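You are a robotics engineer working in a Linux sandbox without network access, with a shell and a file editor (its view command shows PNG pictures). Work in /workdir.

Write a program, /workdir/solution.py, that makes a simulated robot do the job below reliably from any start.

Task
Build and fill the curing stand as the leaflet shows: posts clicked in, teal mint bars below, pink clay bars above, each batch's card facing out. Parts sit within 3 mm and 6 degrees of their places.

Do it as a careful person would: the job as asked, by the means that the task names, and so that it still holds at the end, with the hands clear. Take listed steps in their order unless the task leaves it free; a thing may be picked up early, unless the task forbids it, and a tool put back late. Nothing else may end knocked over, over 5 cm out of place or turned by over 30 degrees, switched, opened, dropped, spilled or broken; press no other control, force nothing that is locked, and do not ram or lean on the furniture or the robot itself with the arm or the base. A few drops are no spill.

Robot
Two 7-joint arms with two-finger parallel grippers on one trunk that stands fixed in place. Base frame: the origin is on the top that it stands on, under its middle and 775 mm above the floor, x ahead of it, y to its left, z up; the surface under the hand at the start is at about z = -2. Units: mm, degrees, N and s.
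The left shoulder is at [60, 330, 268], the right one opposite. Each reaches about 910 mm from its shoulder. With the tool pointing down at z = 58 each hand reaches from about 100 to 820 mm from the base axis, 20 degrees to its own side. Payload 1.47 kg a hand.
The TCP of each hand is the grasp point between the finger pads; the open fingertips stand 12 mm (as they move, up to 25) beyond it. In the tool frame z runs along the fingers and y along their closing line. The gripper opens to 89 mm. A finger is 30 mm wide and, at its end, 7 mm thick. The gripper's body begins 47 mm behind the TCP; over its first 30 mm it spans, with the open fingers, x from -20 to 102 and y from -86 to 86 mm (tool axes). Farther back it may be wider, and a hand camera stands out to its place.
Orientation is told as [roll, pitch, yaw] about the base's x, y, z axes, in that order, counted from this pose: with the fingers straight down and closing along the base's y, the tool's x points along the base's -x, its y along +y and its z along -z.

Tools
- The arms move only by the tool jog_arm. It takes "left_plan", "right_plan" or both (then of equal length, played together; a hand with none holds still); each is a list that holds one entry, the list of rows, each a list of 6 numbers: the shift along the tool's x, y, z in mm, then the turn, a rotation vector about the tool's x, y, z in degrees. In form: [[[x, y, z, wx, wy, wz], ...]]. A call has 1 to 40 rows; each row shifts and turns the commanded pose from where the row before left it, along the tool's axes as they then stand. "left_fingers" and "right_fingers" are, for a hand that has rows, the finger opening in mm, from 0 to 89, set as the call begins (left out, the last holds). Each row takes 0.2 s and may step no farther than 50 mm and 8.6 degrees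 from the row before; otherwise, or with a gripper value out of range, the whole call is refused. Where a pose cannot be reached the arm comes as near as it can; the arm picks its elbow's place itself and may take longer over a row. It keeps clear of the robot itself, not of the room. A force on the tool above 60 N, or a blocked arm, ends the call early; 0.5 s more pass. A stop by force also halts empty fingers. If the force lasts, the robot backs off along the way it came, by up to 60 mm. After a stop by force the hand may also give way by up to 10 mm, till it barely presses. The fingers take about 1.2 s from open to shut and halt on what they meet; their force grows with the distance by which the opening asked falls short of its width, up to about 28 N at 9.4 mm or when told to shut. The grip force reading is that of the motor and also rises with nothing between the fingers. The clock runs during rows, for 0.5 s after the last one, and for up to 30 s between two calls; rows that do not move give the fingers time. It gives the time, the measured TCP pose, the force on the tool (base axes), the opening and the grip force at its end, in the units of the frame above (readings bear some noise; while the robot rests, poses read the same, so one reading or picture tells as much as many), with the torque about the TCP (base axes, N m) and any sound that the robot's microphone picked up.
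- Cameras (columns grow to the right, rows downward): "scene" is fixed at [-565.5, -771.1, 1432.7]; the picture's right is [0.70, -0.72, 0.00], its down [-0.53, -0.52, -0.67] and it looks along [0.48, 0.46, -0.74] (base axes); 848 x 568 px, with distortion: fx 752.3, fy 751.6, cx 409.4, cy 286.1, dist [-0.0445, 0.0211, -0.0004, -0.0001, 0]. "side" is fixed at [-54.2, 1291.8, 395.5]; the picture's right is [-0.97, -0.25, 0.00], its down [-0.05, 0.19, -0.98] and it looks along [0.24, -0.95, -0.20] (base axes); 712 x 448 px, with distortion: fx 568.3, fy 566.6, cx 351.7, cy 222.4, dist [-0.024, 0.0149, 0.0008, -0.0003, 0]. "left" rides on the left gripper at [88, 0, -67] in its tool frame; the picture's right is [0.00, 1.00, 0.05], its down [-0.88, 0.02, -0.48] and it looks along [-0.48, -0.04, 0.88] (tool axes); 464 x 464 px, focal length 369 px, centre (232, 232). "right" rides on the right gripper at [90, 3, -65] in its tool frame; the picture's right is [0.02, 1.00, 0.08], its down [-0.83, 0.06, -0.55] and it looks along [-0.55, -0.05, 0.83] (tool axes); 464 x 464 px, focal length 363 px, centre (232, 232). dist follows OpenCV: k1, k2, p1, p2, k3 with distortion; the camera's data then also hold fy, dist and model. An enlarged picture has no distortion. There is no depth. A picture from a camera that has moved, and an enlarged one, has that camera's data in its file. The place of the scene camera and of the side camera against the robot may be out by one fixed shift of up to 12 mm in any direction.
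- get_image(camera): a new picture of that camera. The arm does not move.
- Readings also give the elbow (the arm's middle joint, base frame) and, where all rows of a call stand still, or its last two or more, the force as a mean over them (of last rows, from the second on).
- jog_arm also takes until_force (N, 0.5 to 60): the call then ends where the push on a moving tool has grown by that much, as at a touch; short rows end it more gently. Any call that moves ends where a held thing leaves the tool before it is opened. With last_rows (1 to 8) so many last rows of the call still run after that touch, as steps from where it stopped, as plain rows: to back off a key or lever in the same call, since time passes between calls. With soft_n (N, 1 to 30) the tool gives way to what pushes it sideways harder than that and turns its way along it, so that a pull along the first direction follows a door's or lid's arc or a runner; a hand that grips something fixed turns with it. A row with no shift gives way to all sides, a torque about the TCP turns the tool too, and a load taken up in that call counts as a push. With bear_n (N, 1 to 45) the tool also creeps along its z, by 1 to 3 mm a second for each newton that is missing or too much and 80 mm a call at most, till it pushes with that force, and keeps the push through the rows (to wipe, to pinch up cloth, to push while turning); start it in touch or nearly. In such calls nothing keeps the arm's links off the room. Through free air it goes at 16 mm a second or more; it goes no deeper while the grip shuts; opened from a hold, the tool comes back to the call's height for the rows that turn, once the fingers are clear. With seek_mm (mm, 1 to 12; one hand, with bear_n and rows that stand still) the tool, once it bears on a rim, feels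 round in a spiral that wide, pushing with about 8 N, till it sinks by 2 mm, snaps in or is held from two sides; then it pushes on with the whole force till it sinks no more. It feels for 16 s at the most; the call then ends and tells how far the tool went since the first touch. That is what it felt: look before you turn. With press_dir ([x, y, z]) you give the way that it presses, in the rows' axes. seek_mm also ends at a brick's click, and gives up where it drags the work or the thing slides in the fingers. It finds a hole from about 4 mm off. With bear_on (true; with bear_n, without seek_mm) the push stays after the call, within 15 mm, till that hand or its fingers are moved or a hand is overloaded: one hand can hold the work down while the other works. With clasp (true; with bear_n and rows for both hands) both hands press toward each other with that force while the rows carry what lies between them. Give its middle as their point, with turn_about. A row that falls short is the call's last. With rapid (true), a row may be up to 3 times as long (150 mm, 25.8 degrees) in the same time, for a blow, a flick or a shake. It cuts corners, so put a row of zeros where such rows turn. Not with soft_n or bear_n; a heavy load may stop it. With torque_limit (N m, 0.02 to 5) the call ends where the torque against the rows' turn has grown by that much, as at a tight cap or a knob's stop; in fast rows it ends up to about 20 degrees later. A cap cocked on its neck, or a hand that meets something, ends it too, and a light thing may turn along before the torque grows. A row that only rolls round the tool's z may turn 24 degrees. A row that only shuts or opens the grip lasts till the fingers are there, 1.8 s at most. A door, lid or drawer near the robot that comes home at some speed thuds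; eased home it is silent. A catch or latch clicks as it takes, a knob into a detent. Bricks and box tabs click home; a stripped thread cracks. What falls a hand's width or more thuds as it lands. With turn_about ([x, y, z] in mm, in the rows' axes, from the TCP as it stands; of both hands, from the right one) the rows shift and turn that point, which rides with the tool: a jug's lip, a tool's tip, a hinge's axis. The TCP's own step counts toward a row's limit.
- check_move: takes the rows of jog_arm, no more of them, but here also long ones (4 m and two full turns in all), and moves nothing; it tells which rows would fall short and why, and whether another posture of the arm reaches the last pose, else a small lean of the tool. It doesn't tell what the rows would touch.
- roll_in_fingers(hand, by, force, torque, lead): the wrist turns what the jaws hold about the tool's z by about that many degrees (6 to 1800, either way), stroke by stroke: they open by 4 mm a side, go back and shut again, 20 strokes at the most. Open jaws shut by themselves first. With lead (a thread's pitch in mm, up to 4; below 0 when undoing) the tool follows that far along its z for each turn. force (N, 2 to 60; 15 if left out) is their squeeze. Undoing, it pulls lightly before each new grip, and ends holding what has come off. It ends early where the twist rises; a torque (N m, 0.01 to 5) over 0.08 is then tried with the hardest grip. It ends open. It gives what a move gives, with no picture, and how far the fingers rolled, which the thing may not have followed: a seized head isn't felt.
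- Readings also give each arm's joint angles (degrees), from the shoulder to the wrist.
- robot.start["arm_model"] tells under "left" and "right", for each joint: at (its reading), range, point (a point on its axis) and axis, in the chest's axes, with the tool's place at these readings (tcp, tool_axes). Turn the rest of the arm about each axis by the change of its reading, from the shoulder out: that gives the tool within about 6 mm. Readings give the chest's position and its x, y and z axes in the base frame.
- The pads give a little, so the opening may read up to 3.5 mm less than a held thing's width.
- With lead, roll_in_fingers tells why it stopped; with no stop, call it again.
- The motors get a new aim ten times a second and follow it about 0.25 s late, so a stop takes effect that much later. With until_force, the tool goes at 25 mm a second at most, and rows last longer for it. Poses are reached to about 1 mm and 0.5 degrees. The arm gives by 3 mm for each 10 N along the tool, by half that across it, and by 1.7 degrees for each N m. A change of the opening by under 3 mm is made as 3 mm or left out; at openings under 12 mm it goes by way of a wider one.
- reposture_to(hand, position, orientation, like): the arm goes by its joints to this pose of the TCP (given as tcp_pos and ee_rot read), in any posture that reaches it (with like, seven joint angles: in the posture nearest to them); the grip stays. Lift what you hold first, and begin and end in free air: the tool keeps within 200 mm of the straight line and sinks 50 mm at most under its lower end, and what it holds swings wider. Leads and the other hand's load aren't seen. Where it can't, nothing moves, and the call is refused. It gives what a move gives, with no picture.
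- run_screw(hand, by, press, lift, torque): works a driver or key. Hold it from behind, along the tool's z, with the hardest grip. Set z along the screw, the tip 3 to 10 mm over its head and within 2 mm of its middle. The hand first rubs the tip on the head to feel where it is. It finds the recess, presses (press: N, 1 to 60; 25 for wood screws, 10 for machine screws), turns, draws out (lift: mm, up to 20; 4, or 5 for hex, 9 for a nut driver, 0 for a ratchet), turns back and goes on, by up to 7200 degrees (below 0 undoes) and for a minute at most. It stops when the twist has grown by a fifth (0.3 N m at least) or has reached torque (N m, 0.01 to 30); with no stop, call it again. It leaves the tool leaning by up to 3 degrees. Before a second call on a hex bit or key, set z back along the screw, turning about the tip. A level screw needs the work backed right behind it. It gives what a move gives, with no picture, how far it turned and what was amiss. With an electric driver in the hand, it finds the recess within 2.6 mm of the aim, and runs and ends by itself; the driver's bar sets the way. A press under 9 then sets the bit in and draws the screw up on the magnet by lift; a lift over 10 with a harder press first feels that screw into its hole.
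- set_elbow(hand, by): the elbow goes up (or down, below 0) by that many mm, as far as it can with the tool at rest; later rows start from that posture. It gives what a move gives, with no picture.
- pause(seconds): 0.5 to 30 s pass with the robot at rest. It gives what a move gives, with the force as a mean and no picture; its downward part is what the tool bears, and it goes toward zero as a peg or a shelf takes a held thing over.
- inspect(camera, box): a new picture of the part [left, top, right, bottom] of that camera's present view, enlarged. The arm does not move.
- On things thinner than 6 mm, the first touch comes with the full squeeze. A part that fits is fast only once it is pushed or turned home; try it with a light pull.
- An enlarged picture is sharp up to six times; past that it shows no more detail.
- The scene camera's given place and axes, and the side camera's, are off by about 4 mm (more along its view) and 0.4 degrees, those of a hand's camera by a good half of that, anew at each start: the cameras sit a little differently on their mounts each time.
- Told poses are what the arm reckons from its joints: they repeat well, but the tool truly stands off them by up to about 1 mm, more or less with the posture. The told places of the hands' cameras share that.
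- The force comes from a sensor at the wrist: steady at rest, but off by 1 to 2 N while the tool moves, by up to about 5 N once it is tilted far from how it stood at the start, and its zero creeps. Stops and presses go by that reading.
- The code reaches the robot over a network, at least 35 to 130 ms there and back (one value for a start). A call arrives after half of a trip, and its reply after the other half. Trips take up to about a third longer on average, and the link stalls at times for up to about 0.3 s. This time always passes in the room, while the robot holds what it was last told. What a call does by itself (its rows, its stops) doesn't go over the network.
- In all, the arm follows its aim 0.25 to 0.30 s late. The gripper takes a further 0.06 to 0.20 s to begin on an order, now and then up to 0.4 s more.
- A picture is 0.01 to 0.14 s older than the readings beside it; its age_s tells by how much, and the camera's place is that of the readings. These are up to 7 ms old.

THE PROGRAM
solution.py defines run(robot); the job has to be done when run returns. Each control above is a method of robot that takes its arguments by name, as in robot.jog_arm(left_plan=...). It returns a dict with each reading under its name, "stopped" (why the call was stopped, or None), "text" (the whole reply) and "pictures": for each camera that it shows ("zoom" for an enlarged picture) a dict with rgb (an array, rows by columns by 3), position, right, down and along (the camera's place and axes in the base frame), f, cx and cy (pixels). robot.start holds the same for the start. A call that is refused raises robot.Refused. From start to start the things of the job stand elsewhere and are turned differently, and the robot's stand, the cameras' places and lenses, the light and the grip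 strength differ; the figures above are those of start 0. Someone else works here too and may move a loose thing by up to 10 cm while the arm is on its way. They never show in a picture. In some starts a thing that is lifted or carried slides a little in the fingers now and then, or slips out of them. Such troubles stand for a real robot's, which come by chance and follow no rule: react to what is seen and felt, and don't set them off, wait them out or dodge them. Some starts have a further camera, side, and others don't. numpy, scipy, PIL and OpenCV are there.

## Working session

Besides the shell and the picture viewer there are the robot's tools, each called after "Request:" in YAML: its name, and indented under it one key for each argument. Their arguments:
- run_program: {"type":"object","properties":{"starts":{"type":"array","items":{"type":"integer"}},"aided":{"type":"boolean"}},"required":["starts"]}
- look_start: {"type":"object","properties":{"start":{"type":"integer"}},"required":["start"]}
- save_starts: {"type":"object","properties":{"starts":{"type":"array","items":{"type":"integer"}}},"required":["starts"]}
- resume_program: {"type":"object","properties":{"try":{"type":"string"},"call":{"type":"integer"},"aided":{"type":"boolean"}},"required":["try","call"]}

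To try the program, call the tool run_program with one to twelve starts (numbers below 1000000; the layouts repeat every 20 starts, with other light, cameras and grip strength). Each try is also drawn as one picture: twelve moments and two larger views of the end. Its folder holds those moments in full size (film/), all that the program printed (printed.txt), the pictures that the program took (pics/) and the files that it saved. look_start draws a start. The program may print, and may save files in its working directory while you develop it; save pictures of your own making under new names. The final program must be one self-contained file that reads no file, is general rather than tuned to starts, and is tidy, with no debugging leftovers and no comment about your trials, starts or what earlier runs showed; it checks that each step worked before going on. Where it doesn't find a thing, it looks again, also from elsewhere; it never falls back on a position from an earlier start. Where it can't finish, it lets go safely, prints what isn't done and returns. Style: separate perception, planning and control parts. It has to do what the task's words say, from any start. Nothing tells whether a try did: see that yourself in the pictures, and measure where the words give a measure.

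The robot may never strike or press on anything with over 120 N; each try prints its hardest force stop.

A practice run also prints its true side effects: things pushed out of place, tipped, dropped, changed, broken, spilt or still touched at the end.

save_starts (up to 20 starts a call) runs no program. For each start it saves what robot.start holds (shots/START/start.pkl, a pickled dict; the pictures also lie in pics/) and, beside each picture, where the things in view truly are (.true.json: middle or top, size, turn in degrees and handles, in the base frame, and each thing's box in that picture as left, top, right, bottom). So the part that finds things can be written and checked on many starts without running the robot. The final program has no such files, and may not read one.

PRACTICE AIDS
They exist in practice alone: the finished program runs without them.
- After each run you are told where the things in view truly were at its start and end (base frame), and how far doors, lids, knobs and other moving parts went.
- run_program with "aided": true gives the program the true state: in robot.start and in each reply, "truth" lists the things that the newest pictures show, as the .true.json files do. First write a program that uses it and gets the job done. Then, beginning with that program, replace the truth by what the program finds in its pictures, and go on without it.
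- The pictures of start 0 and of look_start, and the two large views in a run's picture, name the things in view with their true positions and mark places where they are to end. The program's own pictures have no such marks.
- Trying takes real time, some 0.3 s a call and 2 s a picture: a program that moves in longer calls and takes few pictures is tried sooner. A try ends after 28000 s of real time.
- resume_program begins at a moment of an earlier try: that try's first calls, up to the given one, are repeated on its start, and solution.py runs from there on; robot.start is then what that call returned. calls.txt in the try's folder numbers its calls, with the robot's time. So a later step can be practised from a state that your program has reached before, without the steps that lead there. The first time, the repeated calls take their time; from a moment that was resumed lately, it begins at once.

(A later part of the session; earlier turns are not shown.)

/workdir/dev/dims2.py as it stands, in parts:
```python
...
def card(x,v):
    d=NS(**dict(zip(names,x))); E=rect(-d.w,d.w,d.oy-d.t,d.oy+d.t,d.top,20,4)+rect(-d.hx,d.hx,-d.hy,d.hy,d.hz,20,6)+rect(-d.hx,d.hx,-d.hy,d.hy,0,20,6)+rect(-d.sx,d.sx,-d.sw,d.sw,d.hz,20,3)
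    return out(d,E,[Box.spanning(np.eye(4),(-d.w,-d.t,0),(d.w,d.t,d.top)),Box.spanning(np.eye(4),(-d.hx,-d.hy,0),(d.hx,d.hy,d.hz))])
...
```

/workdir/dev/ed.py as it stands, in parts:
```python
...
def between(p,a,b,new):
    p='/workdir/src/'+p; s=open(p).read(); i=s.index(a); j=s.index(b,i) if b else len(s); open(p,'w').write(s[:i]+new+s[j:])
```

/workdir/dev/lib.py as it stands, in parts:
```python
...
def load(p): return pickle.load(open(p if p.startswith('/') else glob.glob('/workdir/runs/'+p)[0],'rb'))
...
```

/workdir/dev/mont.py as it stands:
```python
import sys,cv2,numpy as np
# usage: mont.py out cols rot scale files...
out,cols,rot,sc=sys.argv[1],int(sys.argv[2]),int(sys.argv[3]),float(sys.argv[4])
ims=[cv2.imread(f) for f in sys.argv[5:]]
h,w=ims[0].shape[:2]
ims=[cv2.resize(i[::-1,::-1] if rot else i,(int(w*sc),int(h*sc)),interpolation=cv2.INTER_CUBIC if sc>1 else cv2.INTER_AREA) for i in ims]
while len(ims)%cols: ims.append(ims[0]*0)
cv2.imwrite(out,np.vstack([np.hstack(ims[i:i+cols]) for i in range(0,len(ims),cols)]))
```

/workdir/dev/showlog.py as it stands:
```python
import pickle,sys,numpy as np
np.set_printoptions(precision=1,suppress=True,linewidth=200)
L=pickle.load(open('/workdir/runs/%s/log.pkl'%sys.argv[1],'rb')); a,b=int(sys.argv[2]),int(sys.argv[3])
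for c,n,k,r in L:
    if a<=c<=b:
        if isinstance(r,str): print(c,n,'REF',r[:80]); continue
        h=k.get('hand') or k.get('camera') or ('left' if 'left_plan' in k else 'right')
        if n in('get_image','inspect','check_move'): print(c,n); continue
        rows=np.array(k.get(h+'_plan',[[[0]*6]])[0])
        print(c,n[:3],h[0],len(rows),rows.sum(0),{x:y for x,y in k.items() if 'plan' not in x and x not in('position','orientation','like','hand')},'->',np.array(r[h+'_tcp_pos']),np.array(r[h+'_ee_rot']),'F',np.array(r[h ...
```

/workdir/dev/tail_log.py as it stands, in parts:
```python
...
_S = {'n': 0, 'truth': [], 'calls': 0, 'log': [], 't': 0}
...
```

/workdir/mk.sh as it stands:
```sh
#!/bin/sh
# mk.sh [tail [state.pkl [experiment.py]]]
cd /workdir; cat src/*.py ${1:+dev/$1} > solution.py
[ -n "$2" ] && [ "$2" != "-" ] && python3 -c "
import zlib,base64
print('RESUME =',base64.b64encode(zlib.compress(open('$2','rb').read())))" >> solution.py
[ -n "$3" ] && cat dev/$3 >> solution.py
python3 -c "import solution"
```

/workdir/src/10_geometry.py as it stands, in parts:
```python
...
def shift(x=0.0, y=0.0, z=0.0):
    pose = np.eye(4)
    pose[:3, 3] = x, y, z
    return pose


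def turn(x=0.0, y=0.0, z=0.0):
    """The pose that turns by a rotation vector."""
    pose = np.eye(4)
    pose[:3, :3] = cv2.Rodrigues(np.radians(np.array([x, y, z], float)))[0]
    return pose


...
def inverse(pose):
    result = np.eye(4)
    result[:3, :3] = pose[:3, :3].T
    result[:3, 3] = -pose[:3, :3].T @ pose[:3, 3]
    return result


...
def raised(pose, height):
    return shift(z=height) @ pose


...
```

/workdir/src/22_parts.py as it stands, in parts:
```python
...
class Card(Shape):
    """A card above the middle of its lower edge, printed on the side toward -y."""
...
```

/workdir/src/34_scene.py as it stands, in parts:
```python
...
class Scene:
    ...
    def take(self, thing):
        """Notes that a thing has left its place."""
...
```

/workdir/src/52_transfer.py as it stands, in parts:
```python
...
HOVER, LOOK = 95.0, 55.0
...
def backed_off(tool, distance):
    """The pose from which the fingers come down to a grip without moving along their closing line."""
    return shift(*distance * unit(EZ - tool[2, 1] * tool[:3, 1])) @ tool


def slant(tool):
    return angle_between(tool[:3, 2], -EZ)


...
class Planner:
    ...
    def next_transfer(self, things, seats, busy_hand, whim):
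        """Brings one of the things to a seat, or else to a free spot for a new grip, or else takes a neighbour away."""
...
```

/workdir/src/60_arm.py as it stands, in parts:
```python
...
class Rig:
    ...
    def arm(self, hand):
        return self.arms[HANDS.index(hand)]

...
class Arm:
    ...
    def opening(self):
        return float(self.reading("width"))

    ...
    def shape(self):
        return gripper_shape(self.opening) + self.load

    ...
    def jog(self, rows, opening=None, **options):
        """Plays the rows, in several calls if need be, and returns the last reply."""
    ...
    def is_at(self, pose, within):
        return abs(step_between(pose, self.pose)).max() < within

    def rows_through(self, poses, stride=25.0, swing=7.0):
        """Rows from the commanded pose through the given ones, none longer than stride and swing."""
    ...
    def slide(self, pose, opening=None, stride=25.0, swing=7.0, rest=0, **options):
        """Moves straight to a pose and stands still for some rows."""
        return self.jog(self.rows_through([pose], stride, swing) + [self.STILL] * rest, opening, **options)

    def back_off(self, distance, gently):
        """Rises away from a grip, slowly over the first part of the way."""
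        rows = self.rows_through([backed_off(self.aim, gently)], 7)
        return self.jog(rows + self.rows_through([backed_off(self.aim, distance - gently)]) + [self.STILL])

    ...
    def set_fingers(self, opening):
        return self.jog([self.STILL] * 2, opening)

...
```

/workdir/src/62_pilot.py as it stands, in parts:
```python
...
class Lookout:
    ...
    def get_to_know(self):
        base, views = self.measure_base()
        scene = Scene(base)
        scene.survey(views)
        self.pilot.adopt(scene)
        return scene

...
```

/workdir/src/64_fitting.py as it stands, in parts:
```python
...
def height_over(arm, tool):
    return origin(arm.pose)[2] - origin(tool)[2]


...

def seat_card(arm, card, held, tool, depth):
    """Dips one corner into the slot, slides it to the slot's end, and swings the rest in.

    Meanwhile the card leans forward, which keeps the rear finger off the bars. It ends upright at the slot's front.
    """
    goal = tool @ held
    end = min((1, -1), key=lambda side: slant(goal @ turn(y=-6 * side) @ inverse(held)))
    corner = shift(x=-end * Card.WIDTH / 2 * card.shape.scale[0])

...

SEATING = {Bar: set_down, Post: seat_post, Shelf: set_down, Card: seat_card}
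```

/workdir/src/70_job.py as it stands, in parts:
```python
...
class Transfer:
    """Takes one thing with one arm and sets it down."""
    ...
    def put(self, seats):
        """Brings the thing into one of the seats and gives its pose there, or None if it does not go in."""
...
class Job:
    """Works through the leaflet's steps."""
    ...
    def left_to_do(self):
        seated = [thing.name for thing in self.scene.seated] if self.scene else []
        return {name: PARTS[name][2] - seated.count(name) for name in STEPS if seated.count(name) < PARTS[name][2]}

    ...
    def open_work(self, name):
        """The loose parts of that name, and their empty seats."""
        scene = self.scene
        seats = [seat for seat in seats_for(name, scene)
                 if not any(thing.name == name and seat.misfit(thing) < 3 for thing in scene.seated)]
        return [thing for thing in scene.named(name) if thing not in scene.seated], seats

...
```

```bash
cd /workdir && python3 dev/showlog.py 020_start19 715 835 20 | cut -c1-200 | sed 's/  */ /g; s/stopped in row//' | awk 'NR<32 || NR>95'
```

```text
715 jog r 2 [0. 0. 0. 0. 0. 0.] {'right_fingers': 0.0} -> [ 553. -608. 54.7] [ 0. 0.1 -83.8] F [ 0.2 0. -0.5] w 2.0 
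716 jog r 7 [ 0. 0. -95. 0. 0. 0.] {} -> [ 553.6 -607.9 150.6] [ 0. 0.1 -83.8] F [ 0.3 -0.1 -0.9] w 2.0 
717 rep r 1 [0 0 0 0 0 0] {} -> [ 553.1 -608. 250.3] [ 0. 0.1 -83.8] F [ 0. -0.3 -0.5] w 2.0 
718 rep r 1 [0 0 0 0 0 0] {} -> [ 451. -204.8 272.8] [ 0. 0.1 -83.8] F [ 0.3 0. -0.9] w 2.0 
719 jog r 4 [-0.1 -0. 40. -0. -0. 0. ] {} -> [ 450.3 -204.6 232.7] [ 0. 0.1 -83.8] F [ 0.4 0.1 -0.7] w 2.0 
720 get_image
721 jog r 10 [ 5.2 -7.6 37.6 -3.3 -6. 0.6] {'until_force': 4} -> [ 443.8 -202.5 194.9] [ 3.2 -5.8 -84.4] F [ 0.1 0.1 -0.8] w 2.0 
722 jog r 1 [0. 3. 0.2 0. 0. 0. ] {'until_force': 8} -> [ 446.4 -202.9 194.6] [ 3.2 -5.8 -84.4] F [ 0.2 0. -0.8] w 2.0 
723 jog r 2 [ 0.2 0.4 -0. 0. 0. 0. ] {} -> [ 447.2 -201.9 194.7] [ 3.2 -5.8 -84.4] F [ 0.1 0. -0.7] w 2.0 
724 jog r 2 [-0.2 -0.1 0. 0. 0. 0. ] {} -> [ 447.2 -202. 194.6] [ 3.2 -5.8 -84.4] F [ 0.3 -0.1 -0.7] w 2.0 
725 jog r 6 [ 0.8 -0.5 7.9 0. 0. 0. ] {'until_force': 3} -> [ 446.9 -202.9 189.4] [ 3.2 -5.8 -84.4] F [ 0.2 -0.1 -0.4] w 2.0  6 (ri
726 jog r 2 [-0.5 0.9 -5.2 0. 0. 0. ] {'until_force': 8} -> [ 447.5 -203.4 195. ] [ 3.2 -5.8 -84.4] F [ 0.2 0. -0.8] w 2.0 
727 jog r 2 [ 0.5 0.3 -0. 0. 0. 0. ] {} -> [ 447.6 -201.8 194.6] [ 3.2 -5.8 -84.4] F [ 0.1 0. -0.7] w 2.0 
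728 jog r 2 [-0.3 0.2 0. 0. 0. 0. ] {} -> [ 448.4 -202.6 194.4] [ 3.2 -5.8 -84.4] F [ 0.2 -0.1 -0.9] w 2.0 
729 jog r 2 [ 0.2 -0.2 -0. 0. 0. 0. ] {} -> [ 447.6 -202.2 194.6] [ 3.2 -5.8 -84.4] F [ 0.1 -0.1 -0.8] w 2.0 
730 jog r 2 [-0.1 0.2 0. 0. 0. 0. ] {} -> [ 447.7 -202.3 194.3] [ 3.2 -5.8 -84.4] F [ 0.3 0.1 -0.7] w 2.0 
731 jog r 6 [ 0.8 -0.5 7.9 0. 0. 0. ] {'until_force': 3} -> [ 448.2 -202.1 191.3] [ 3.2 -5.8 -84.4] F [-0.1 -0.3 0. ] w 2.0  5 (ri
732 jog r 2 [-0.8 -2.1 -3.4 0. 0. 0. ] {'until_force': 8} -> [ 445.4 -202.4 193.9] [ 3.2 -5.8 -84.4] F [ 0.3 0.2 -0.8] w 2.0 
733 jog r 2 [-0.1 0.4 0. 0. 0. 0. ] {} -> [ 445.5 -202.4 193.8] [ 3.2 -5.8 -84.4] F [ 0.1 0. -1. ] w 2.0 
734 jog r 2 [-0.1 0.4 0. 0. 0. 0. ] {} -> [ 446.1 -202.8 194.3] [ 3.2 -5.8 -84.4] F [ 0.2 0. -0.9] w 2.0 
735 jog r 6 [ 0.8 -0.5 7.9 0. 0. 0. ] {'until_force': 3} -> [ 446.9 -202.6 191.4] [ 3.2 -5.8 -84.4] F [ 0. -0.1 -0.2] w 2.0  5 (ri
736 jog r 2 [-0.2 2.1 -3.1 0. 0. 0. ] {'until_force': 8} -> [ 447.7 -202.5 194.4] [ 3.2 -5.8 -84.4] F [ 0.3 0. -0.8] w 2.0 
737 jog r 2 [0.1 0.6 0. 0. 0. 0. ] {} -> [ 448.2 -202.3 194.5] [ 3.2 -5.8 -84.4] F [ 0. 0.1 -0.8] w 2.0 
738 jog r 2 [0. 0.4 0. 0. 0. 0. ] {} -> [ 448.9 -202. 194.7] [ 3.2 -5.8 -84.4] F [ 0.3 -0.1 -0.7] w 2.0 
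739 jog r 6 [ 0.8 -0.5 7.9 0. 0. 0. ] {'until_force': 3} -> [ 449.1 -202. 191.5] [ 3.2 -5.8 -84.4] F [ 0.1 -0.2 -0.1] w 2.0  5 (ri
740 jog r 2 [-0.5 -4.4 -3.4 0. 0. 0. ] {'until_force': 8} -> [ 444.9 -202.4 194.9] [ 3.2 -5.8 -84.4] F [ 0.3 0. -0.8] w 2.0 
741 jog r 2 [-0.1 0.2 0. 0. 0. 0. ] {} -> [ 444.9 -202.6 194.9] [ 3.2 -5.8 -84.4] F [ 0.2 0. -0.8] w 2.0 
742 jog r 2 [-0. 0.2 0. 0. 0. 0. ] {} -> [ 444.6 -202.7 194.8] [ 3.2 -5.8 -84.4] F [ 0.4 -0.2 -0.9] w 2.0 
743 jog r 2 [0. 0.4 0. 0. 0. 0. ] {} -> [ 445.4 -203. 194.8] [ 3.2 -5.8 -84.4] F [ 0.3 0. -0.7] w 2.0 
744 jog r 2 [ 0.2 -0. -0. 0. 0. 0. ] {} -> [ 445.4 -202.2 194.7] [ 3.2 -5.8 -84.4] F [ 0.2 0. -0.8] w 2.0 
745 jog r 6 [ 0.8 -0.5 7.9 0. 0. 0. ] {'until_force': 3} -> [ 445.9 -202.6 191.4] [ 3.3 -5.6 -84.4] F [ 0. -0.2 -0.1] w 2.0  6 (ri
810 jog r 2 [ 0.1 -0.3 -0. 0. 0. 0. ] {} -> [ 444.5 -202.4 194.4] [ 3.5 -5.5 -84.7] F [ 0.2 0. -0.8] w 2.0 
811 jog r 2 [-0.3 0.3 0. 0. 0. 0. ] {} -> [ 444.9 -204.1 194.3] [ 3.5 -5.5 -84.7] F [ 0.2 0. -0.8] w 2.0 
812 jog r 2 [ 0.5 0.1 -0. 0. 0. 0. ] {} -> [ 445.2 -202.9 194.1] [ 3.5 -5.5 -84.7] F [ 0.1 0. -0.8] w 2.0 
813 jog r 6 [ 0.8 -0.5 7.9 0. 0. 0. ] {'until_force': 3} -> [ 445.7 -202.7 191.4] [ 3.5 -5.5 -84.7] F [ 0. -0.2 -0.1] w 2.0  4 (ri
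814 jog r 7 [ -7.9 0. -80.1 0. 0. 0. ] {} -> [ 440.2 -203.2 272.1] [ 3.4 -5.9 -84.7] F [ 0.3 0.1 -0.8] w 2.0 
815 rep r 1 [0 0 0 0 0 0] {} -> [ 450.3 -205. 272.2] [ -0.1 0.3 -84.4] F [ 0.4 0.1 -0.8] w 2.0 
816 jog r 4 [-0.2 -0. 40. 0. -0. 0. ] {} -> [ 450. -204.4 231.6] [ 0. 0.2 -84.4] F [ 0.2 0.2 -0.8] w 2.0 
817 get_image
818 jog r 10 [ 4.4 -7.7 37.3 -3.5 -5.9 0.2] {'until_force': 4} -> [ 443.7 -203.6 193.9] [ 3.4 -5.4 -84.7] F [ 0.2 0.2 -0.5] w 2.0 
819 jog r 1 [ 0.1 3. 0.2 -0. -0. 0. ] {'until_force': 8} -> [ 446.7 -203.4 193.9] [ 3.4 -5.4 -84.7] F [ 0.2 0. -0.7] w 2.0 
820 jog r 6 [ 0.8 -0.5 7.9 0. 0. 0. ] {'until_force': 3} -> [ 447.2 -203.4 185.9] [ 3.5 -5.4 -84.7] F [ 0.7 0.3 -0.1] w 2.0 
821 jog r 9 [-0.7 -0. 3.1 0.1 6. -0. ] {} -> [ 446.9 -204.8 182.5] [ 3.6 0.3 -84.4] F [ 1.4 0.6 -0.6] w 2.0 
822 jog r 7 [-1.3 -0.6 10.3 -0. 0. 0. ] {'until_force': 5} -> [ 447.1 -204.8 177.9] [ 3.7 0.3 -84.4] F [0.7 0.8 0.2] w 2.0  7 (ri
823 jog r 4 [-0.6 2.6 -0.2 3.5 -0. 0. ] {} -> [ 449.5 -205. 178.4] [ 0.2 0.5 -84.2] F [ 0.8 1.7 -0.6] w 2.0 
824 jog r 2 [0. 0. 0. 0. 0. 0.] {'right_fingers': 6.073218573651494} -> [ 449.2 -205.3 178.1] [ -0.1 0.1 -84.2] F [ 0.3 0.2 -0.8] w 5.6 
825 jog r 8 [ 0.7 0. -95. 0. 0. 0. ] {} -> [ 449.3 -205.7 273.6] [ -0.1 0.1 -84.2] F [ 0.1 -0.1 -0.8] w 5.6 
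826 get_image
827 rep l 1 [0 0 0 0 0 0] {} -> [-43.6 716.4 380. ] [ 0.1 0.1 -75.1] F [ 1.9 -1.4 0.6] w 76.4 
828 rep r 1 [0 0 0 0 0 0] {} -> [ 498. -208.1 371. ] [-0.1 10.6 55.6] F [ 0.1 0.1 -0.8] w 5.6 
829 jog r 2 [0. 0. 0. 0. 0. 0.] {'right_fingers': 89.0} -> [ 498. -208.2 370.8] [-0.1 10.6 55.6] F [ 0.1 0.1 -0.8] w 88.8 
830 get_image
831 rep l 1 [0 0 0 0 0 0] {} -> [-44. 716.2 380. ] [ 0. 0.1 -75. ] F [ 1.8 -0.9 0.2] w 76.4 
832 rep r 1 [0 0 0 0 0 0] {} -> [ 527.2 -247.3 366.4] [ 0. 2.7 115.4] F [ 0.2 0.4 -0.8] w 88.8 
833 jog r 2 [0. 0. 0. 0. 0. 0.] {'right_fingers': 89.0} -> [ 527.1 -247.1 366.2] [ 0. 2.7 115.4] F [ 0.2 0.2 -0.8] w 88.8 
834 get_image
835 rep r 1 [0 0 0 0 0 0] {} -> [ 547.5 -171.2 366.2] [ 0.1 2.3 -154.5] F [ 0.3 0.1 -0.8] w 88.8 
```

```bash
cd /workdir && python3 dev/showlog.py 020_start14 503 519 20 | cut -c1-200 | sed 's/  */ /g; s/stopped in row//'; grep -n "" runs/020_start14/printed.txt | sed -n '/call 490/,/TROUBLE/p' | cut -c1-170 | sed 's/  */ /g'; grep SCENE runs/020_start14/printed.txt; grep -h "leave .* card" runs/01[89]*/printed.txt runs/020*/printed.txt | sed 's/  */ /g'
```

```text
503 jog l 4 [ 0.1 -0. 40. 0. 0. -0. ] {} -> [359.2 141.6 222. ] [ 0. -0.2 -91.4] F [-0.7 0.1 0.2] w 2.1 
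504 get_image
505 jog l 10 [-4.5 -8.1 38.8 -3.3 5.7 0. ] {'until_force': 4} -> [353.2 139.9 183. ] [ 3.4 5.3 -91.2] F [-0.4 -0.1 0.1] w 2.1 
506 jog l 1 [-0. 3. 0.2 -0. -0. 0. ] {'until_force': 8} -> [356.8 140. 183.2] [ 3.4 5.3 -91.2] F [-0.5 -0.2 -0.1] w 2.1 
507 jog l 2 [ 0.2 -0.5 -0. 0. 0. 0. ] {} -> [355.8 140.9 182.5] [ 3.4 5.3 -91.2] F [-0.4 0. 0.2] w 2.1 
508 jog l 2 [-0.3 0. -0. 0. 0. 0. ] {} -> [355.8 140.8 182.6] [ 3.4 5.3 -91.2] F [-0.5 -0.2 0.2] w 2.1 
509 jog l 2 [-0.2 0. -0. 0. 0. 0. ] {} -> [356. 140.8 182.7] [ 3.4 5.3 -91.2] F [-0.6 -0.1 0.1] w 2.1 
510 jog l 2 [-0.2 -0.1 -0. 0. 0. 0. ] {} -> [355.6 139.6 182.3] [ 3.4 5.3 -91.2] F [-0.4 0. 0.4] w 2.1 
511 jog l 2 [0.4 0.1 0. 0. 0. 0. ] {} -> [355.9 139.8 183.5] [ 3.4 5.3 -91.2] F [-0.5 -0.1 0.3] w 2.1 
512 jog l 2 [ 0.3 -0. 0. 0. 0. 0. ] {} -> [355.6 140.7 182.5] [ 3.4 5.3 -91.2] F [-0.3 -0.2 0.1] w 2.1 
513 jog l 6 [-0.8 -0.5 7.9 0. 0. 0. ] {'until_force': 3} -> [356. 140.2 175. ] [ 3.4 5.3 -91.2] F [-0.2 -0.1 0.2] w 2.1 
514 jog l 9 [ 0.3 -0. 3. -0. -6. 0. ] {} -> [355.7 141.1 172. ] [ 3.3 -0.3 -91.5] F [ 1. -0.2 0.8] w 2.1 
515 jog l 7 [ 1.3 -0.5 9.3 0. 0. -0. ] {'until_force': 5} -> [356.1 141.5 167. ] [ 3.2 -0.2 -91.5] F [0.1 0. 1.2] w 2.1  6 (le
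516 jog l 4 [ 0.6 2.3 -0.2 3.5 -0. -0. ] {} -> [358.5 142.3 167.2] [ -0.2 -0.5 -91.4] F [ 0.8 -0.9 0. ] w 2.1 
517 jog l 2 [0. 0. 0. 0. 0. 0.] {'left_fingers': 6.07669643088173} -> [357.9 142.4 167.2] [ -0.1 -0.5 -91.4] F [-0.3 -0.2 0. ] w 5.5 
518 jog l 8 [ -0.8 0. -95. 0. 0. 0. ] {} -> [358.1 142.3 262.6] [ -0.1 -0.5 -91.4] F [-0.5 0. 0.1] w 5.5 
519 get_image
194:TAKE clay card left [ 407. -227. 3.] w2 slant 1 cost 4.1 call 490 t 871.5 real 840
195: fit83 approach clay card 2 0.91 [ 1.1 2.2 -1.1 0.9 -0. 0.5] 
196: close clay card 0.88 needed 0.79 
197: fit84 put clay card 1 0.77 [-0.5 0.1 0.6 0.2 0.4 0.2] err [0.2 0.4 0.7] tilt 0
198: rack [-0.2 -0.1 0. 0. 0. 0. ] 0.72
199: touch seat_card rest [ 0.3 -0.5 4.6] F [0.1 0. 1.2] w 2.1
200: seat True [ 0.6 -0.9 -0.8 -0. -0. -0.3] F [ 0.8 -0.9 0. ]
201: fit85 leave clay card 1 0.78 [ 0. -0.9 -0.3 -10.7 -0.2 0.1] err [ 1.2 -0.3 -0.8] tilt 7
202: TROUBLE 519 there is no way to take the clay card
SCENE [0.989, 0.989, 0.985] [408.2 141.4  11.3] [array([-1.2, -0.5,  0.7,  0.1, -0. ,  0.1]), array([ 2.1,  1.2,  1.5, -0.1, -0.5, -0. ])] 6 real 172
 fit36 leave mint card 1 0.87 [-0. -0.1 0.5 0.4 -0. 0.5] err [-0. 0.6 -0.1] tilt 1
 fit90 leave clay card 1 0.87 [1.3 1.1 0.1 0.1 0. 0.3] err [ 0.2 0. -0.4] tilt 0
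 fit30 leave mint card 1 0.87 [ 1.1 -0.8 0.3 0.1 -0. 0.1] err [ 0.2 1. -0.1] tilt 0
 fit80 leave clay card 1 0.85 [-1.6 -0.4 -0. 1.4 0. -0.5] err [-0.1 0.7 -0.4] tilt 2
 fit26 leave mint card 1 0.86 [ 0.5 0.1 -0.1 0. 0. 0.1] err [ 0.6 -0.7 0.1] tilt 0
 fit87 leave clay card 1 0.86 [ 0.7 -0.3 0.3 1.4 -0. -0.2] err [ 0.4 -0.6 0.6] tilt 2
 fit27 leave mint card 1 0.87 [ 0.2 -0.6 0.2 1.4 -0. -0.3] err [-0.7 0.3 0.7] tilt 2
 fit78 leave clay card 1 0.80 [-2. 2. -0.2 0.4 -0. -5. ] err [-0.4 1.6 0.1] tilt 5
 fit26 leave mint card 1 0.86 [-0.2 -0.3 0.1 -0.1 -0. 0.4] err [-0.9 0.2 0. ] tilt 0
 fit91 leave clay card 1 0.86 [-1.9 1.4 0.3 0.1 0. 0.2] err [-0.4 0.2 -0.9] tilt 1
 fit31 leave mint card 1 0.83 [ 2.6 1.1 0.5 0.2 -0. -0. ] err [0.2 1. 0.7] tilt 2
 fit39 leave mint card 1 0.72 [-2.5 1.7 -0.2 3. -0.1 -6.9] err [2.4 3.6 0.7] tilt 2
 fit46 leave mint card 1 0.66 [ 3.7 -0.9 -0.2 -0.5 0. 0.1] err [19.2 -4.7 36.1] tilt 90
 fit32 leave mint card 1 0.83 [ 0.8 0.5 0.2 0.6 -0. -0.7] err [-0.6 1. 0.2] tilt 0
 fit39 leave mint card 1 0.82 [ 0.1 -2.1 0. -0.1 -0. -0.5] err [-1.3 -0. 0.2] tilt 2
 fit47 leave mint card 1 0.75 [ 1.3 2.6 -1. 4.2 -0. 0.5] err [ 0.7 -0.2 -0.7] tilt 3
 fit50 leave mint card 1 0.77 [-1.3 0.4 0. 2.7 0. 2.8] err [ 0.2 0.9 -0.9] tilt 3
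 fit106 leave clay card 1 0.85 [-0.2 -1. 0.7 -1.5 -0. 0.2] err [-0.6 0.2 0. ] tilt 2
 fit3 leave mint card 1 0.84 [ 0. -0.4 0.3 3.3 -0.1 -0.4] err [-0.7 -0.8 -0.2] tilt 4
 fit56 leave clay card 1 0.85 [ 0.7 -0.7 0.6 3. -0.1 -0.3] err [-0.6 -0.8 0.6] tilt 4
 fit34 leave mint card 1 0.87 [-0.2 -0.5 0.2 0.1 -0. -0.1] err [ 0.3 -0.2 0.1] tilt 0
 fit85 leave clay card 1 0.78 [ 0. -0.9 -0.3 -10.7 -0.2 0.1] err [ 1.2 -0.3 -0.8] tilt 7
 fit24 leave mint card 1 0.87 [-0.7 -0.4 -0.1 1.4 -0. -0.3] err [-1.2 0.5 -0.3] tilt 2
 fit78 leave clay card 1 0.83 [-0.6 -0.1 0.9 -1.2 0.1 -0.3] err [-0.2 -0.8 1.3] tilt 1
 fit30 leave mint card 1 0.84 [ 0.1 -1.5 0.2 0. 0. 0.1] err [-0.7 0. 0.9] tilt 0
 fit81 leave clay card 1 0.85 [-0. -0.1 0.1 0.2 0. -0.1] err [-0.3 -0.1 0. ] tilt 0
 fit24 leave mint card 1 0.87 [-0.4 -0.8 0.2 0.7 -0. 0.1] err [0.3 0.5 0.4] tilt 1
 fit76 leave clay card 1 0.87 [-1.2 -0.8 0.1 0.3 -0.1 -0.2] err [-0.4 1.3 -0. ] tilt 0
 fit54 leave mint card 1 0.85 [ 0.8 -0.5 0.7 1.5 -0. -0.1] err [-0.8 -0.6 0.2] tilt 1
 fit110 leave clay card 1 0.86 [ 0.8 0.8 0.3 0.5 0.1 -0.3] err [ 0.4 0.5 -0.2] tilt 0
 fit52 leave mint card 1 0.87 [ 0.5 -0.3 0.4 0.6 0. 0.2] err [-0.5 0.4 0.1] tilt 0
 fit136 leave clay card 1 0.87 [ 0.6 -0.5 0.5 2.2 -0. -0.2] err [-0.4 -0. 0.2] tilt 3
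 fit25 leave mint card 1 0.84 [-0.2 -0.7 0.5 0.8 -0.1 0.1] err [-0.8 -0.1 1.1] tilt 1
 fit88 leave clay card 1 0.86 [ 0.1 -1.4 0.3 1.1 0.1 -0.2] err [-0.2 -0.6 0. ] tilt 0
```

```bash
cd /workdir && python3 dev/mont.py v/a.png 3 0 1.3 runs/020_start14/f085.jpg runs/020_start19/f136.jpg runs/019_start4/f056.jpg; python3 - <<'EOF'
import pickle
for run,a,b in (('020_start14',503,520),('020_start19',817,827)):
    L=pickle.load(open('/workdir/runs/%s/log.pkl'%run,'rb'))
    for c,n,k,r in L:
        if a<=c<=b and not isinstance(r,str):
            print(c,n,[{k:v for k,v in x.items() if k in('centre','tilt','size','yaw','turn')} for x in r.get('truth') or [] if x['name']=='clay card'])
EOF
```

```text
503 jog_arm [{'centre': [359.0, 143.0, 190.0], 'size': [59.0, 2.0, 42.0], 'yaw': -91.0, 'tilt': 0}]
504 get_image [{'centre': [359.0, 143.0, 190.0], 'size': [59.0, 2.0, 42.0], 'yaw': -91.0, 'tilt': 0}]
505 jog_arm [{'centre': [355.0, 144.0, 151.0], 'size': [59.0, 2.0, 42.0], 'yaw': -91.0, 'tilt': 6}]
506 jog_arm [{'centre': [359.0, 144.0, 152.0], 'size': [59.0, 2.0, 42.0], 'yaw': -91.0, 'tilt': 6}]
507 jog_arm [{'centre': [358.0, 145.0, 151.0], 'size': [59.0, 2.0, 42.0], 'yaw': -91.0, 'tilt': 6}]
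508 jog_arm [{'centre': [358.0, 145.0, 151.0], 'size': [59.0, 2.0, 42.0], 'yaw': -91.0, 'tilt': 6}]
509 jog_arm [{'centre': [358.0, 145.0, 151.0], 'size': [59.0, 2.0, 42.0], 'yaw': -91.0, 'tilt': 6}]
510 jog_arm [{'centre': [357.0, 144.0, 151.0], 'size': [59.0, 2.0, 42.0], 'yaw': -91.0, 'tilt': 6}]
511 jog_arm [{'centre': [358.0, 144.0, 152.0], 'size': [59.0, 2.0, 42.0], 'yaw': -91.0, 'tilt': 6}]
512 jog_arm [{'centre': [357.0, 145.0, 151.0], 'size': [59.0, 2.0, 42.0], 'yaw': -91.0, 'tilt': 6}]
513 jog_arm [{'centre': [358.0, 144.0, 143.0], 'size': [59.0, 2.0, 42.0], 'yaw': -91.0, 'tilt': 6}]
514 jog_arm [{'centre': [358.0, 142.0, 140.0], 'size': [59.0, 2.0, 42.0], 'yaw': -92.0, 'tilt': 3}]
515 jog_arm [{'centre': [358.0, 143.0, 135.0], 'size': [59.0, 2.0, 42.0], 'yaw': -92.0, 'tilt': 3}]
516 jog_arm [{'centre': [358.0, 143.0, 136.0], 'size': [59.0, 2.0, 42.0], 'yaw': -91.0, 'tilt': 0}]
517 jog_arm [{'centre': [359.0, 143.0, 135.0], 'size': [59.0, 2.0, 42.0], 'yaw': -91.0, 'tilt': 1}]
518 jog_arm [{'centre': [361.0, 143.0, 135.0], 'size': [59.0, 2.0, 42.0], 'yaw': -91.0, 'tilt': 7}]
519 get_image [{'centre': [361.0, 143.0, 135.0], 'size': [59.0, 2.0, 42.0], 'yaw': -91.0, 'tilt': 7}]
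520 reposture_to [{'centre': [361.0, 143.0, 135.0], 'size': [59.0, 2.0, 42.0], 'yaw': -91.0, 'tilt': 7}]
817 get_image [{'centre': [450.0, -205.0, 197.0], 'size': [59.0, 2.0, 45.0], 'yaw': -84.0, 'tilt': 0}]
818 jog_arm [{'centre': [446.0, -207.0, 159.0], 'size': [59.0, 2.0, 45.0], 'yaw': -85.0, 'tilt': 6}]
819 jog_arm [{'centre': [449.0, -207.0, 159.0], 'size': [59.0, 2.0, 45.0], 'yaw': -85.0, 'tilt': 6}]
820 jog_arm [{'centre': [450.0, -207.0, 152.0], 'size': [59.0, 2.0, 45.0], 'yaw': -85.0, 'tilt': 7}]
821 jog_arm [{'centre': [449.0, -205.0, 148.0], 'size': [59.0, 2.0, 45.0], 'yaw': -84.0, 'tilt': 4}]
822 jog_arm [{'centre': [450.0, -205.0, 143.0], 'size': [59.0, 2.0, 45.0], 'yaw': -84.0, 'tilt': 4}]
823 jog_arm [{'centre': [450.0, -205.0, 144.0], 'size': [59.0, 2.0, 45.0], 'yaw': -84.0, 'tilt': 1}]
824 jog_arm [{'centre': [449.0, -205.0, 143.0], 'size': [59.0, 2.0, 45.0], 'yaw': -84.0, 'tilt': 3}]
825 jog_arm [{'centre': [449.0, -205.0, 143.0], 'size': [59.0, 2.0, 45.0], 'yaw': -84.0, 'tilt': 3}]
826 get_image [{'centre': [449.0, -205.0, 143.0], 'size': [59.0, 2.0, 45.0], 'yaw': -84.0, 'tilt': 3}]
827 reposture_to [{'centre': [449.0, -205.0, 143.0], 'size': [59.0, 2.0, 45.0], 'yaw': -84.0, 'tilt': 3}]
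```

View /workdir/v/a.png

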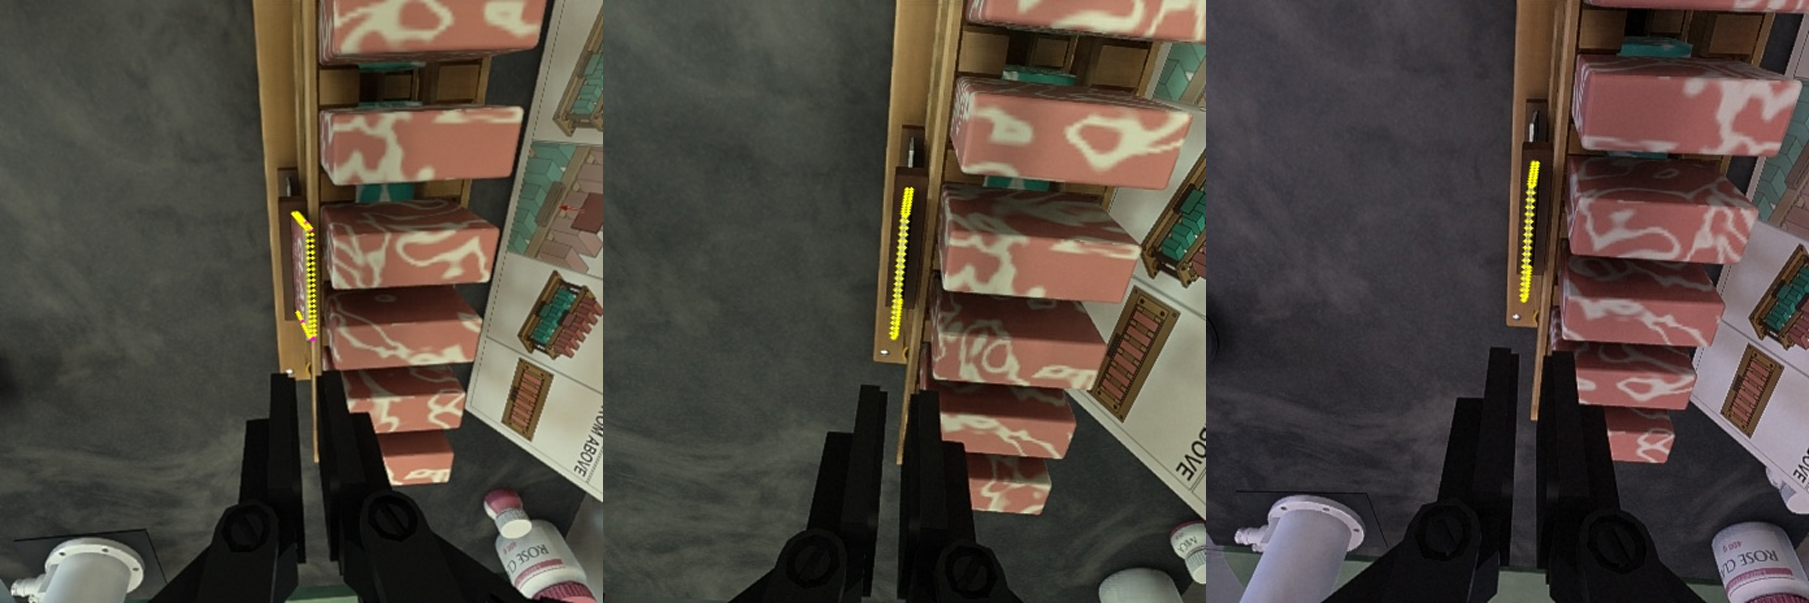

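```bash
cd /workdir && cat dev/ed.py; ls dev; cat src/10_geometry.py | sed -n 1,80p; ls runs/020_start19/state* | tail -3; ls runs/020_start14/state* | head -30 | tail -12
```

```text
def sub(p,*pairs):
    p='/workdir/src/'+p; s=open(p).read()
    for a,b in zip(pairs[::2],pairs[1::2]):
        assert a in s,(p,a); s=s.replace(a,b)
    open(p,'w').write(s)
def between(p,a,b,new):
    p='/workdir/src/'+p; s=open(p).read(); i=s.index(a); j=s.index(b,i) if b else len(s); open(p,'w').write(s[:i]+new+s[j:])
armfit.py
ba0.py
base0.py
cal.pkl
dims.py
dims2.py
ed.py
kin0.py
lib.py
mini.py
mont.py
o1.py
ortho0.py
phys_head.py
prof.py
scene0.pkl
scene1.pkl
scene10.pkl
scene11.pkl
scene12.pkl
scene13.pkl
scene14.pkl
scene15.pkl
scene16.pkl
scene17.pkl
scene18.pkl
scene19.pkl
scene2.pkl
scene3.pkl
scene34.pkl
scene4.pkl
scene5.pkl
scene6.pkl
scene7.pkl
scene8.pkl
scene9.pkl
showlog.py
smoke.py
sum.py
t_base.py
t_hold.py
t_hold2.py
t_mem.py
t_miss.py
t_next.py
t_plan.py
t_ref.py
t_scene.py
t_search.py
t_why.py
t_why2.py
tail_data.py
tail_log.py
tail_phys.py
tail_phys2.py
v_cards.py
v_jars.py
views0.pkl
x_refuse.py
# ======================================================================================
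# Geometry
# ======================================================================================

HANDS = ("left", "right")
EX, EY, EZ = np.eye(3)
TOOL_DOWN = np.diag([-1.0, 1.0, -1.0, 1.0])
CORNER_SIGNS = np.array(list(itertools.product((-1.0, 1.0), repeat=3)))


def unit(vectors):
    vectors = np.asarray(vectors, float)
    return vectors / np.maximum(np.linalg.norm(vectors, axis=-1, keepdims=True), 1e-9)


def wrap(angle, period=360.0):
    return (angle + period / 2) % period - period / 2


def heading(vector):
    return float(np.degrees(np.arctan2(vector[1], vector[0])))


def shift(x=0.0, y=0.0, z=0.0):
    pose = np.eye(4)
    pose[:3, 3] = x, y, z
    return pose


def turn(x=0.0, y=0.0, z=0.0):
    """The pose that turns by a rotation vector."""
    pose = np.eye(4)
    pose[:3, :3] = cv2.Rodrigues(np.radians(np.array([x, y, z], float)))[0]
    return pose


def nudge(step):
    """The pose for three shifts and a rotation vector."""
    return shift(*step[:3]) @ turn(*step[3:6])


def inverse(pose):
    result = np.eye(4)
    result[:3, :3] = pose[:3, :3].T
    result[:3, 3] = -pose[:3, :3].T @ pose[:3, 3]
    return result


def step_between(start, end):
    """The six numbers for which start @ nudge(step) is end."""
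    relative = inverse(start) @ end
    return np.r_[relative[:3, 3], Rotation.from_matrix(relative[:3, :3]).as_rotvec(degrees=True)]


def blend(start, end, share):
    return start @ nudge(share * step_between(start, end))


def apply(pose, points):
    return np.asarray(points, float) @ pose[:3, :3].T + pose[:3, 3]


def origin(pose):
    return pose[:3, 3]


def level_pose(position, yaw):
    return shift(*position) @ turn(z=yaw)


def levelled(pose):
    return level_pose(origin(pose), heading(pose[:3, 0]))


def tool_pose(position, yaw, pitch=0.0):
    """Fingers down; a positive pitch brings the hand's camera to look more steeply down."""
    return level_pose(position, yaw) @ turn(y=pitch) @ TOOL_DOWN


def raised(pose, height):
runs/020_start19/state0666.pkl
runs/020_start19/state0685.pkl
runs/020_start19/state0705.pkl
runs/020_start14/state0452.pkl
runs/020_start14/state0472.pkl
runs/020_start14/state0490.pkl
runs/020_start14/state0519.pkl
runs/020_start14/state0564.pkl
runs/020_start14/state0615.pkl
runs/020_start14/state0665.pkl
runs/020_start14/state0711.pkl
runs/020_start14/state0761.pkl
runs/020_start14/state0807.pkl
runs/020_start14/state0853.pkl
runs/020_start14/state0903.pkl
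```

```bash
cd /workdir && rm -rf src_bak1 && cp -r src src_bak2 && python3 - <<'EOF'
exec(open('dev/ed.py').read())
between('64_fitting.py','def seat_card','SEATING =','''def dip(arm, depth, across):
    """Lowers the held part by so much. Where a rim is in the way, it feels across that for the opening."""
    bottom, lowest = raised(arm.aim, -depth), depth
    steps = list(np.diff([0.0, 0.7, 1.4, 2.1, 0.3, -0.4, -1.1, -1.8, -2.5, 2.8]))
    while steps:
        touched = arm.slide(raised(arm.aim, bottom[2, 3] - arm.aim[2, 3]), stride=1, until_force=3)["stopped"]
        height = height_over(arm, bottom)
        if not touched or height < 1.5:
            return True
        if height > lowest - 0.7:
            arm.slide(shift(*steps.pop(0) * across) @ arm.aim)
        lowest = min(lowest, height)
    return False


def edge_up(arm, way, most):
    """Shifts along a way in small steps until the held part meets something, by so much at most."""
    before = arm.force
    for _ in range(2 * most):
        arm.slide(shift(*way / 2) @ arm.aim)
        if (before - arm.force) @ way > 1.5:
            break


def seat_card(arm, card, held, tool, depth):
    """Dips one corner into the slot, slides it to the slot's end, and swings the rest in.

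    The card leans forward, which keeps the rear finger off the bars, and it is left against the slot's front.
    """
    goal, tilt = tool @ held, 9
    end = min((1, -1), key=lambda side: slant(goal @ turn(y=-tilt * side) @ inverse(held)))
    corner = shift(x=-end * Card.WIDTH / 2 * card.shape.scale[0])

    def swung(pose, **angles):
        return pose @ held @ corner @ turn(**angles) @ inverse(held @ corner)

    def over(height, back):
        return swung(goal @ shift(4 * end, back, depth + height) @ turn(x=3.5) @ inverse(held), y=-tilt * end)

    arm.jog(arm.rows_through([over(30, -3), over(4, -3)], 5, 2), until_force=4)
    arm.slide(over(4, 0), stride=3, swing=2, until_force=8)
    if not arm.is_at(over(4, 0), 3.0) or not dip(arm, 9, goal[:3, 1]):
        return False
    edge_up(arm, -end * goal[:3, 0], 8)
    arm.slide(swung(arm.aim, y=tilt * end), stride=1.5, swing=1.5)
    arm.slide(raised(arm.aim, -depth), stride=1.5, until_force=5)
    if height_over(arm, tool) > 3:
        return False
    arm.slide(raised(swung(arm.aim, x=-1.5), 0.5))
    edge_up(arm, -goal[:3, 1], 3)
    return True


''')
EOF
cat > dev/x_card.py <<'EOF'
def experiment(robot):
    job = Job(robot); job.scene = scene = job.lookout.get_to_know()
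    name = next(iter(job.left_to_do()))
    loose, seats = job.open_work(name)
    T = Transfer(job.pilot, job.pilot.planner.next_transfer(loose, seats, 'right', 0)); arm = T.arm
    T.take(0.5)
    rng = np.random.default_rng(1); real = SEATING[Card]; E = {}
    def tr(): return [(x['centre'], x['tilt']) for x in _S['log'][-1][3].get('truth') if x['name'] == name]
    def fake(arm, card, held, tool, depth):
        e = E['e']; n = len(_S['log'])
        r = real(arm, card, held, tool @ held @ shift(*e) @ inverse(held), depth)
        print('X err', e, 'ok', r, 'calls', len(_S['log']) - n, 'from', _S['log'][n][0], tr()); return r
    SEATING[Card] = fake
    for e in [(0,0,0),(1.5,1.2,0),(-1.5,-1.2,1),(0,0.6,-1.5),(2,-0.6,0),(-2,1.7,0),(0,-1.7,0),(0,0,0)]:
        E['e'] = e
        pose = T.put(seats)
        if pose is None: print('X FAILED'); continue
        here = arm.aim; load = arm.load; arm.load = []
        arm.set_fingers(T.width + 4); a = tr()
        arm.slide(backed_off(here, 20), stride=7); print('X released', a, tr())
        arm.slide(here, stride=3, until_force=4); arm.set_fingers(0); arm.load = load
        arm.back_off(HOVER, gently=20)
EOF
./mk.sh tail_log.py runs/020_start19/state0705.pkl x_card.py
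```

```text
(no output)
```

Request:
resume_program:
  try: "020_start19"
  call: 705
  aided: true

```text
start 19: the program ran to its end; ended at 1304 s after 136 calls; force stops 0; side effects: none; picture: runs/021_start19/film.png
truly, at the start (base frame, mm): upper shelf middle [331.0, -219.0, 4.0], turned -90.0 degrees; mint soap bar middle [656.0, -701.0, 23.0], turned 24.0 degrees; mint soap bar middle [169.0, -82.0, 23.0], turned 49.0 degrees; mint soap bar middle [441.0, -516.0, 23.0], turned 63.0 degrees; mint soap bar middle [410.0, -161.0, 23.0], turned -3.0 degrees; mint soap bar middle [719.0, -472.0, 23.0], turned 136.0 degrees; mint soap bar middle [169.0, 19.0, 23.0], turned -14.0 degrees; mint card middle [466.0, 212.0, 20.0], turned -84.0 degrees; clay soap bar middle [431.0, 14.0, 23.0], turned 159.0 degrees; clay soap bar middle [342.0, 249.0, 23.0], turned -84.0 degrees; clay soap bar middle [201.0, -153.0, 23.0], turned 105.0 degrees; clay soap bar middle [370.0, -623.0, 23.0], turned -70.0 degrees; clay soap bar middle [204.0, 252.0, 23.0], turned 72.0 degrees; clay soap bar middle [387.0, -434.0, 23.0], turned -80.0 degrees; clay card middle [554.0, -608.0, 20.0], turned -84.0 degrees; shelf post middle [531.0, 60.0, 62.0], turned -84.0 degrees
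truly, at the end (base frame, mm): upper shelf middle [491.0, -201.0, 128.0], turned -84.0 degrees; mint soap bar middle [492.0, -134.0, 51.0], turned -84.0 degrees; mint soap bar middle [488.0, -91.0, 51.0], turned 96.0 degrees; mint soap bar middle [502.0, -221.0, 51.0], turned 97.0 degrees; mint soap bar middle [511.0, -307.0, 51.0], turned -84.0 degrees; mint soap bar middle [497.0, -178.0, 51.0], turned -84.0 degrees; mint soap bar middle [507.0, -263.0, 51.0], turned -84.0 degrees; mint card middle [450.0, -205.0, 35.0], turned -84.0 degrees; clay soap bar middle [496.0, -179.0, 159.0], turned 96.0 degrees; clay soap bar middle [488.0, -92.0, 159.0], turned 96.0 degrees; clay soap bar middle [492.0, -135.0, 159.0], turned 96.0 degrees; clay soap bar middle [506.0, -265.0, 159.0], turned -84.0 degrees; clay soap bar middle [510.0, -308.0, 159.0], turned 96.0 degrees; clay soap bar middle [502.0, -222.0, 159.0], turned -84.0 degrees; clay card middle [420.0, -208.0, 12.0], turned -86.0 degrees; shelf post middle [544.0, -343.0, 72.0], turned 1.0 degrees
```

```bash
cd /workdir && sed 's/  */ /g' runs/021_start19/printed.txt | cut -c1-170 | grep -v '^ *$'
```

```text
TAKE clay card right [ 553. -608. -3.] w2 slant 2 cost 4.0 call 707 t 0 real 1
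 fit1 approach clay card 2 0.92 [ 0.4 0.6 0.1 2. -0. -0. ] 
 close clay card 0.88 needed 0.80 
 fit2 put clay card 1 0.78 [ 0.1 -0. 0.5 0.2 0.1 0.5] err [-0.4 -0.5 0.2] tilt 0
 rack [ 0.1 0.8 0. 0. 0. -0. ] 0.73
 touch dip rest [0.1 0.4 5.5] F [ 0.1 0.1 -0.2] w 2.0
 touch dip rest [0.1 0.4 5.5] F [ 0.1 -0.1 -0.1] w 2.0
 touch seat_card rest [-0.2 0.9 5.6] F [0.2 0.1 0. ] w 2.0
 seat True [-1. -2.4 -0.8 -2.2 0.3 -0.1] F [ 2.1 1.1 -1. ]
X err (0, 0, 0) ok True calls 23 from 723 [([450.0, -205.0, 144.0], 2)]
X released [([449.0, -205.0, 143.0], 5)] [([449.0, -205.0, 143.0], 5)]
 fit3 put clay card 1 0.78 [-0.3 -0.1 0.2 -0.1 0. 0. ] err [-0. 0.3 -0.3] tilt 0
 rack [ 0.3 0. -0. 0. 0. -0.1] 0.73
 touch dip rest [-0.4 0.4 2.6] F [ 0.5 -0.1 -0.9] w 2.0
 touch seat_card rest [-0.5 0.5 6. ] F [ 0.3 0. -0.1] w 2.0
 seat True [ 0.9 -3.7 -1.6 -2.2 -0. -0. ] F [ 2.6 0.5 -0.9]
X err (1.5, 1.2, 0) ok True calls 17 from 754 [([449.0, -205.0, 144.0], 2)]
X released [([450.0, -205.0, 143.0], 0)] [([449.0, -205.0, 143.0], 4)]
 fit4 put clay card 1 0.77 [-0.1 -0. 0.3 0. 0. 0. ] err [-0.1 0.5 0.6] tilt 0
 rack [ 0.7 -0.4 0. 0. 0. -0.1] 0.74
 touch dip rest [-0. 0.7 5. ] F [ 0.2 0.1 -0.3] w 2.0
 touch dip rest [0.1 0.7 5. ] F [0.2 0.2 0. ] w 2.0
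 touch dip rest [-0.4 0.6 5. ] F [0.1 0.1 0. ] w 2.0
 touch dip rest [-0.9 0.5 5. ] F [ 0.2 0.1 -0.1] w 2.0
 touch seat_card rest [0.1 0.7 5.3] F [-0.1 -0.2 0. ] w 2.0
 seat True [-2.2 -1.6 -0.8 -2.2 0. 0.1] F [ 4.2 0.6 -1.5]
X err (-1.5, -1.2, 1) ok True calls 31 from 779 [([448.0, -206.0, 144.0], 3)]
X released [([448.0, -206.0, 143.0], 5)] [([448.0, -206.0, 143.0], 5)]
 fit5 put clay card 1 0.78 [-0.5 -0. 0.2 -0.1 0.1 -0. ] err [-0.6 0. 0.7] tilt 0
 rack [ 1.3 -0.8 0. 0. 0. -0.1] 0.71
 touch seat_card rest [-0.5 0.8 7.8] F [ 0.2 0.2 -0.2] w 2.0
 seat True [-0.3 -3. -3.3 -2.4 0.3 -0.2] F [ 2.9 0.6 -1.2]
X err (0, 0.6, -1.5) ok True calls 18 from 818 [([448.0, -206.0, 144.0], 3)]
X released [([448.0, -206.0, 143.0], 6)] [([448.0, -206.0, 143.0], 6)]
 !! jog_arm 840 stopped in row 6 (right hand): the held thing left the tool; the commanded pose is now the measured one []
Traceback (most recent call last):
 File "solution.py", line 2515, in run
 try: g.get('experiment', _run)(robot)
 ~~~~~~~~~~~~~~~~~~~~~~~~~^^^^^^^
 File "solution.py", line 2548, in experiment
 arm.back_off(HOVER, gently=20)
 ~~~~~~~~~~~~^^^^^^^^^^^^^^^^^^
 File "solution.py", line 1833, in back_off
 return self.jog(rows + self.rows_through([backed_off(self.aim, distance - gently)]) + [self.STILL])
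 ~~~~~~~~^^^^^^^^^^^^^^^^^^^^^^^^^^^^^^^^^^^^^^^^^^^^^^^^^^^^^^^^^^^^^^^^^^^^^^^^^^^^^^^^^^^^
 File "solution.py", line 1799, in jog
 reply = self.call("jog_arm", **options)
 File "solution.py", line 1790, in call
 raise Slip
sol.Slip
TILTS [('upper shelf', 0), ('mint soap bar', 0), ('mint card', 0), ('clay soap bar', 0), ('clay card', 46), ('shelf post', 0)]
END t 1303.7 real 274 cpu 2
```

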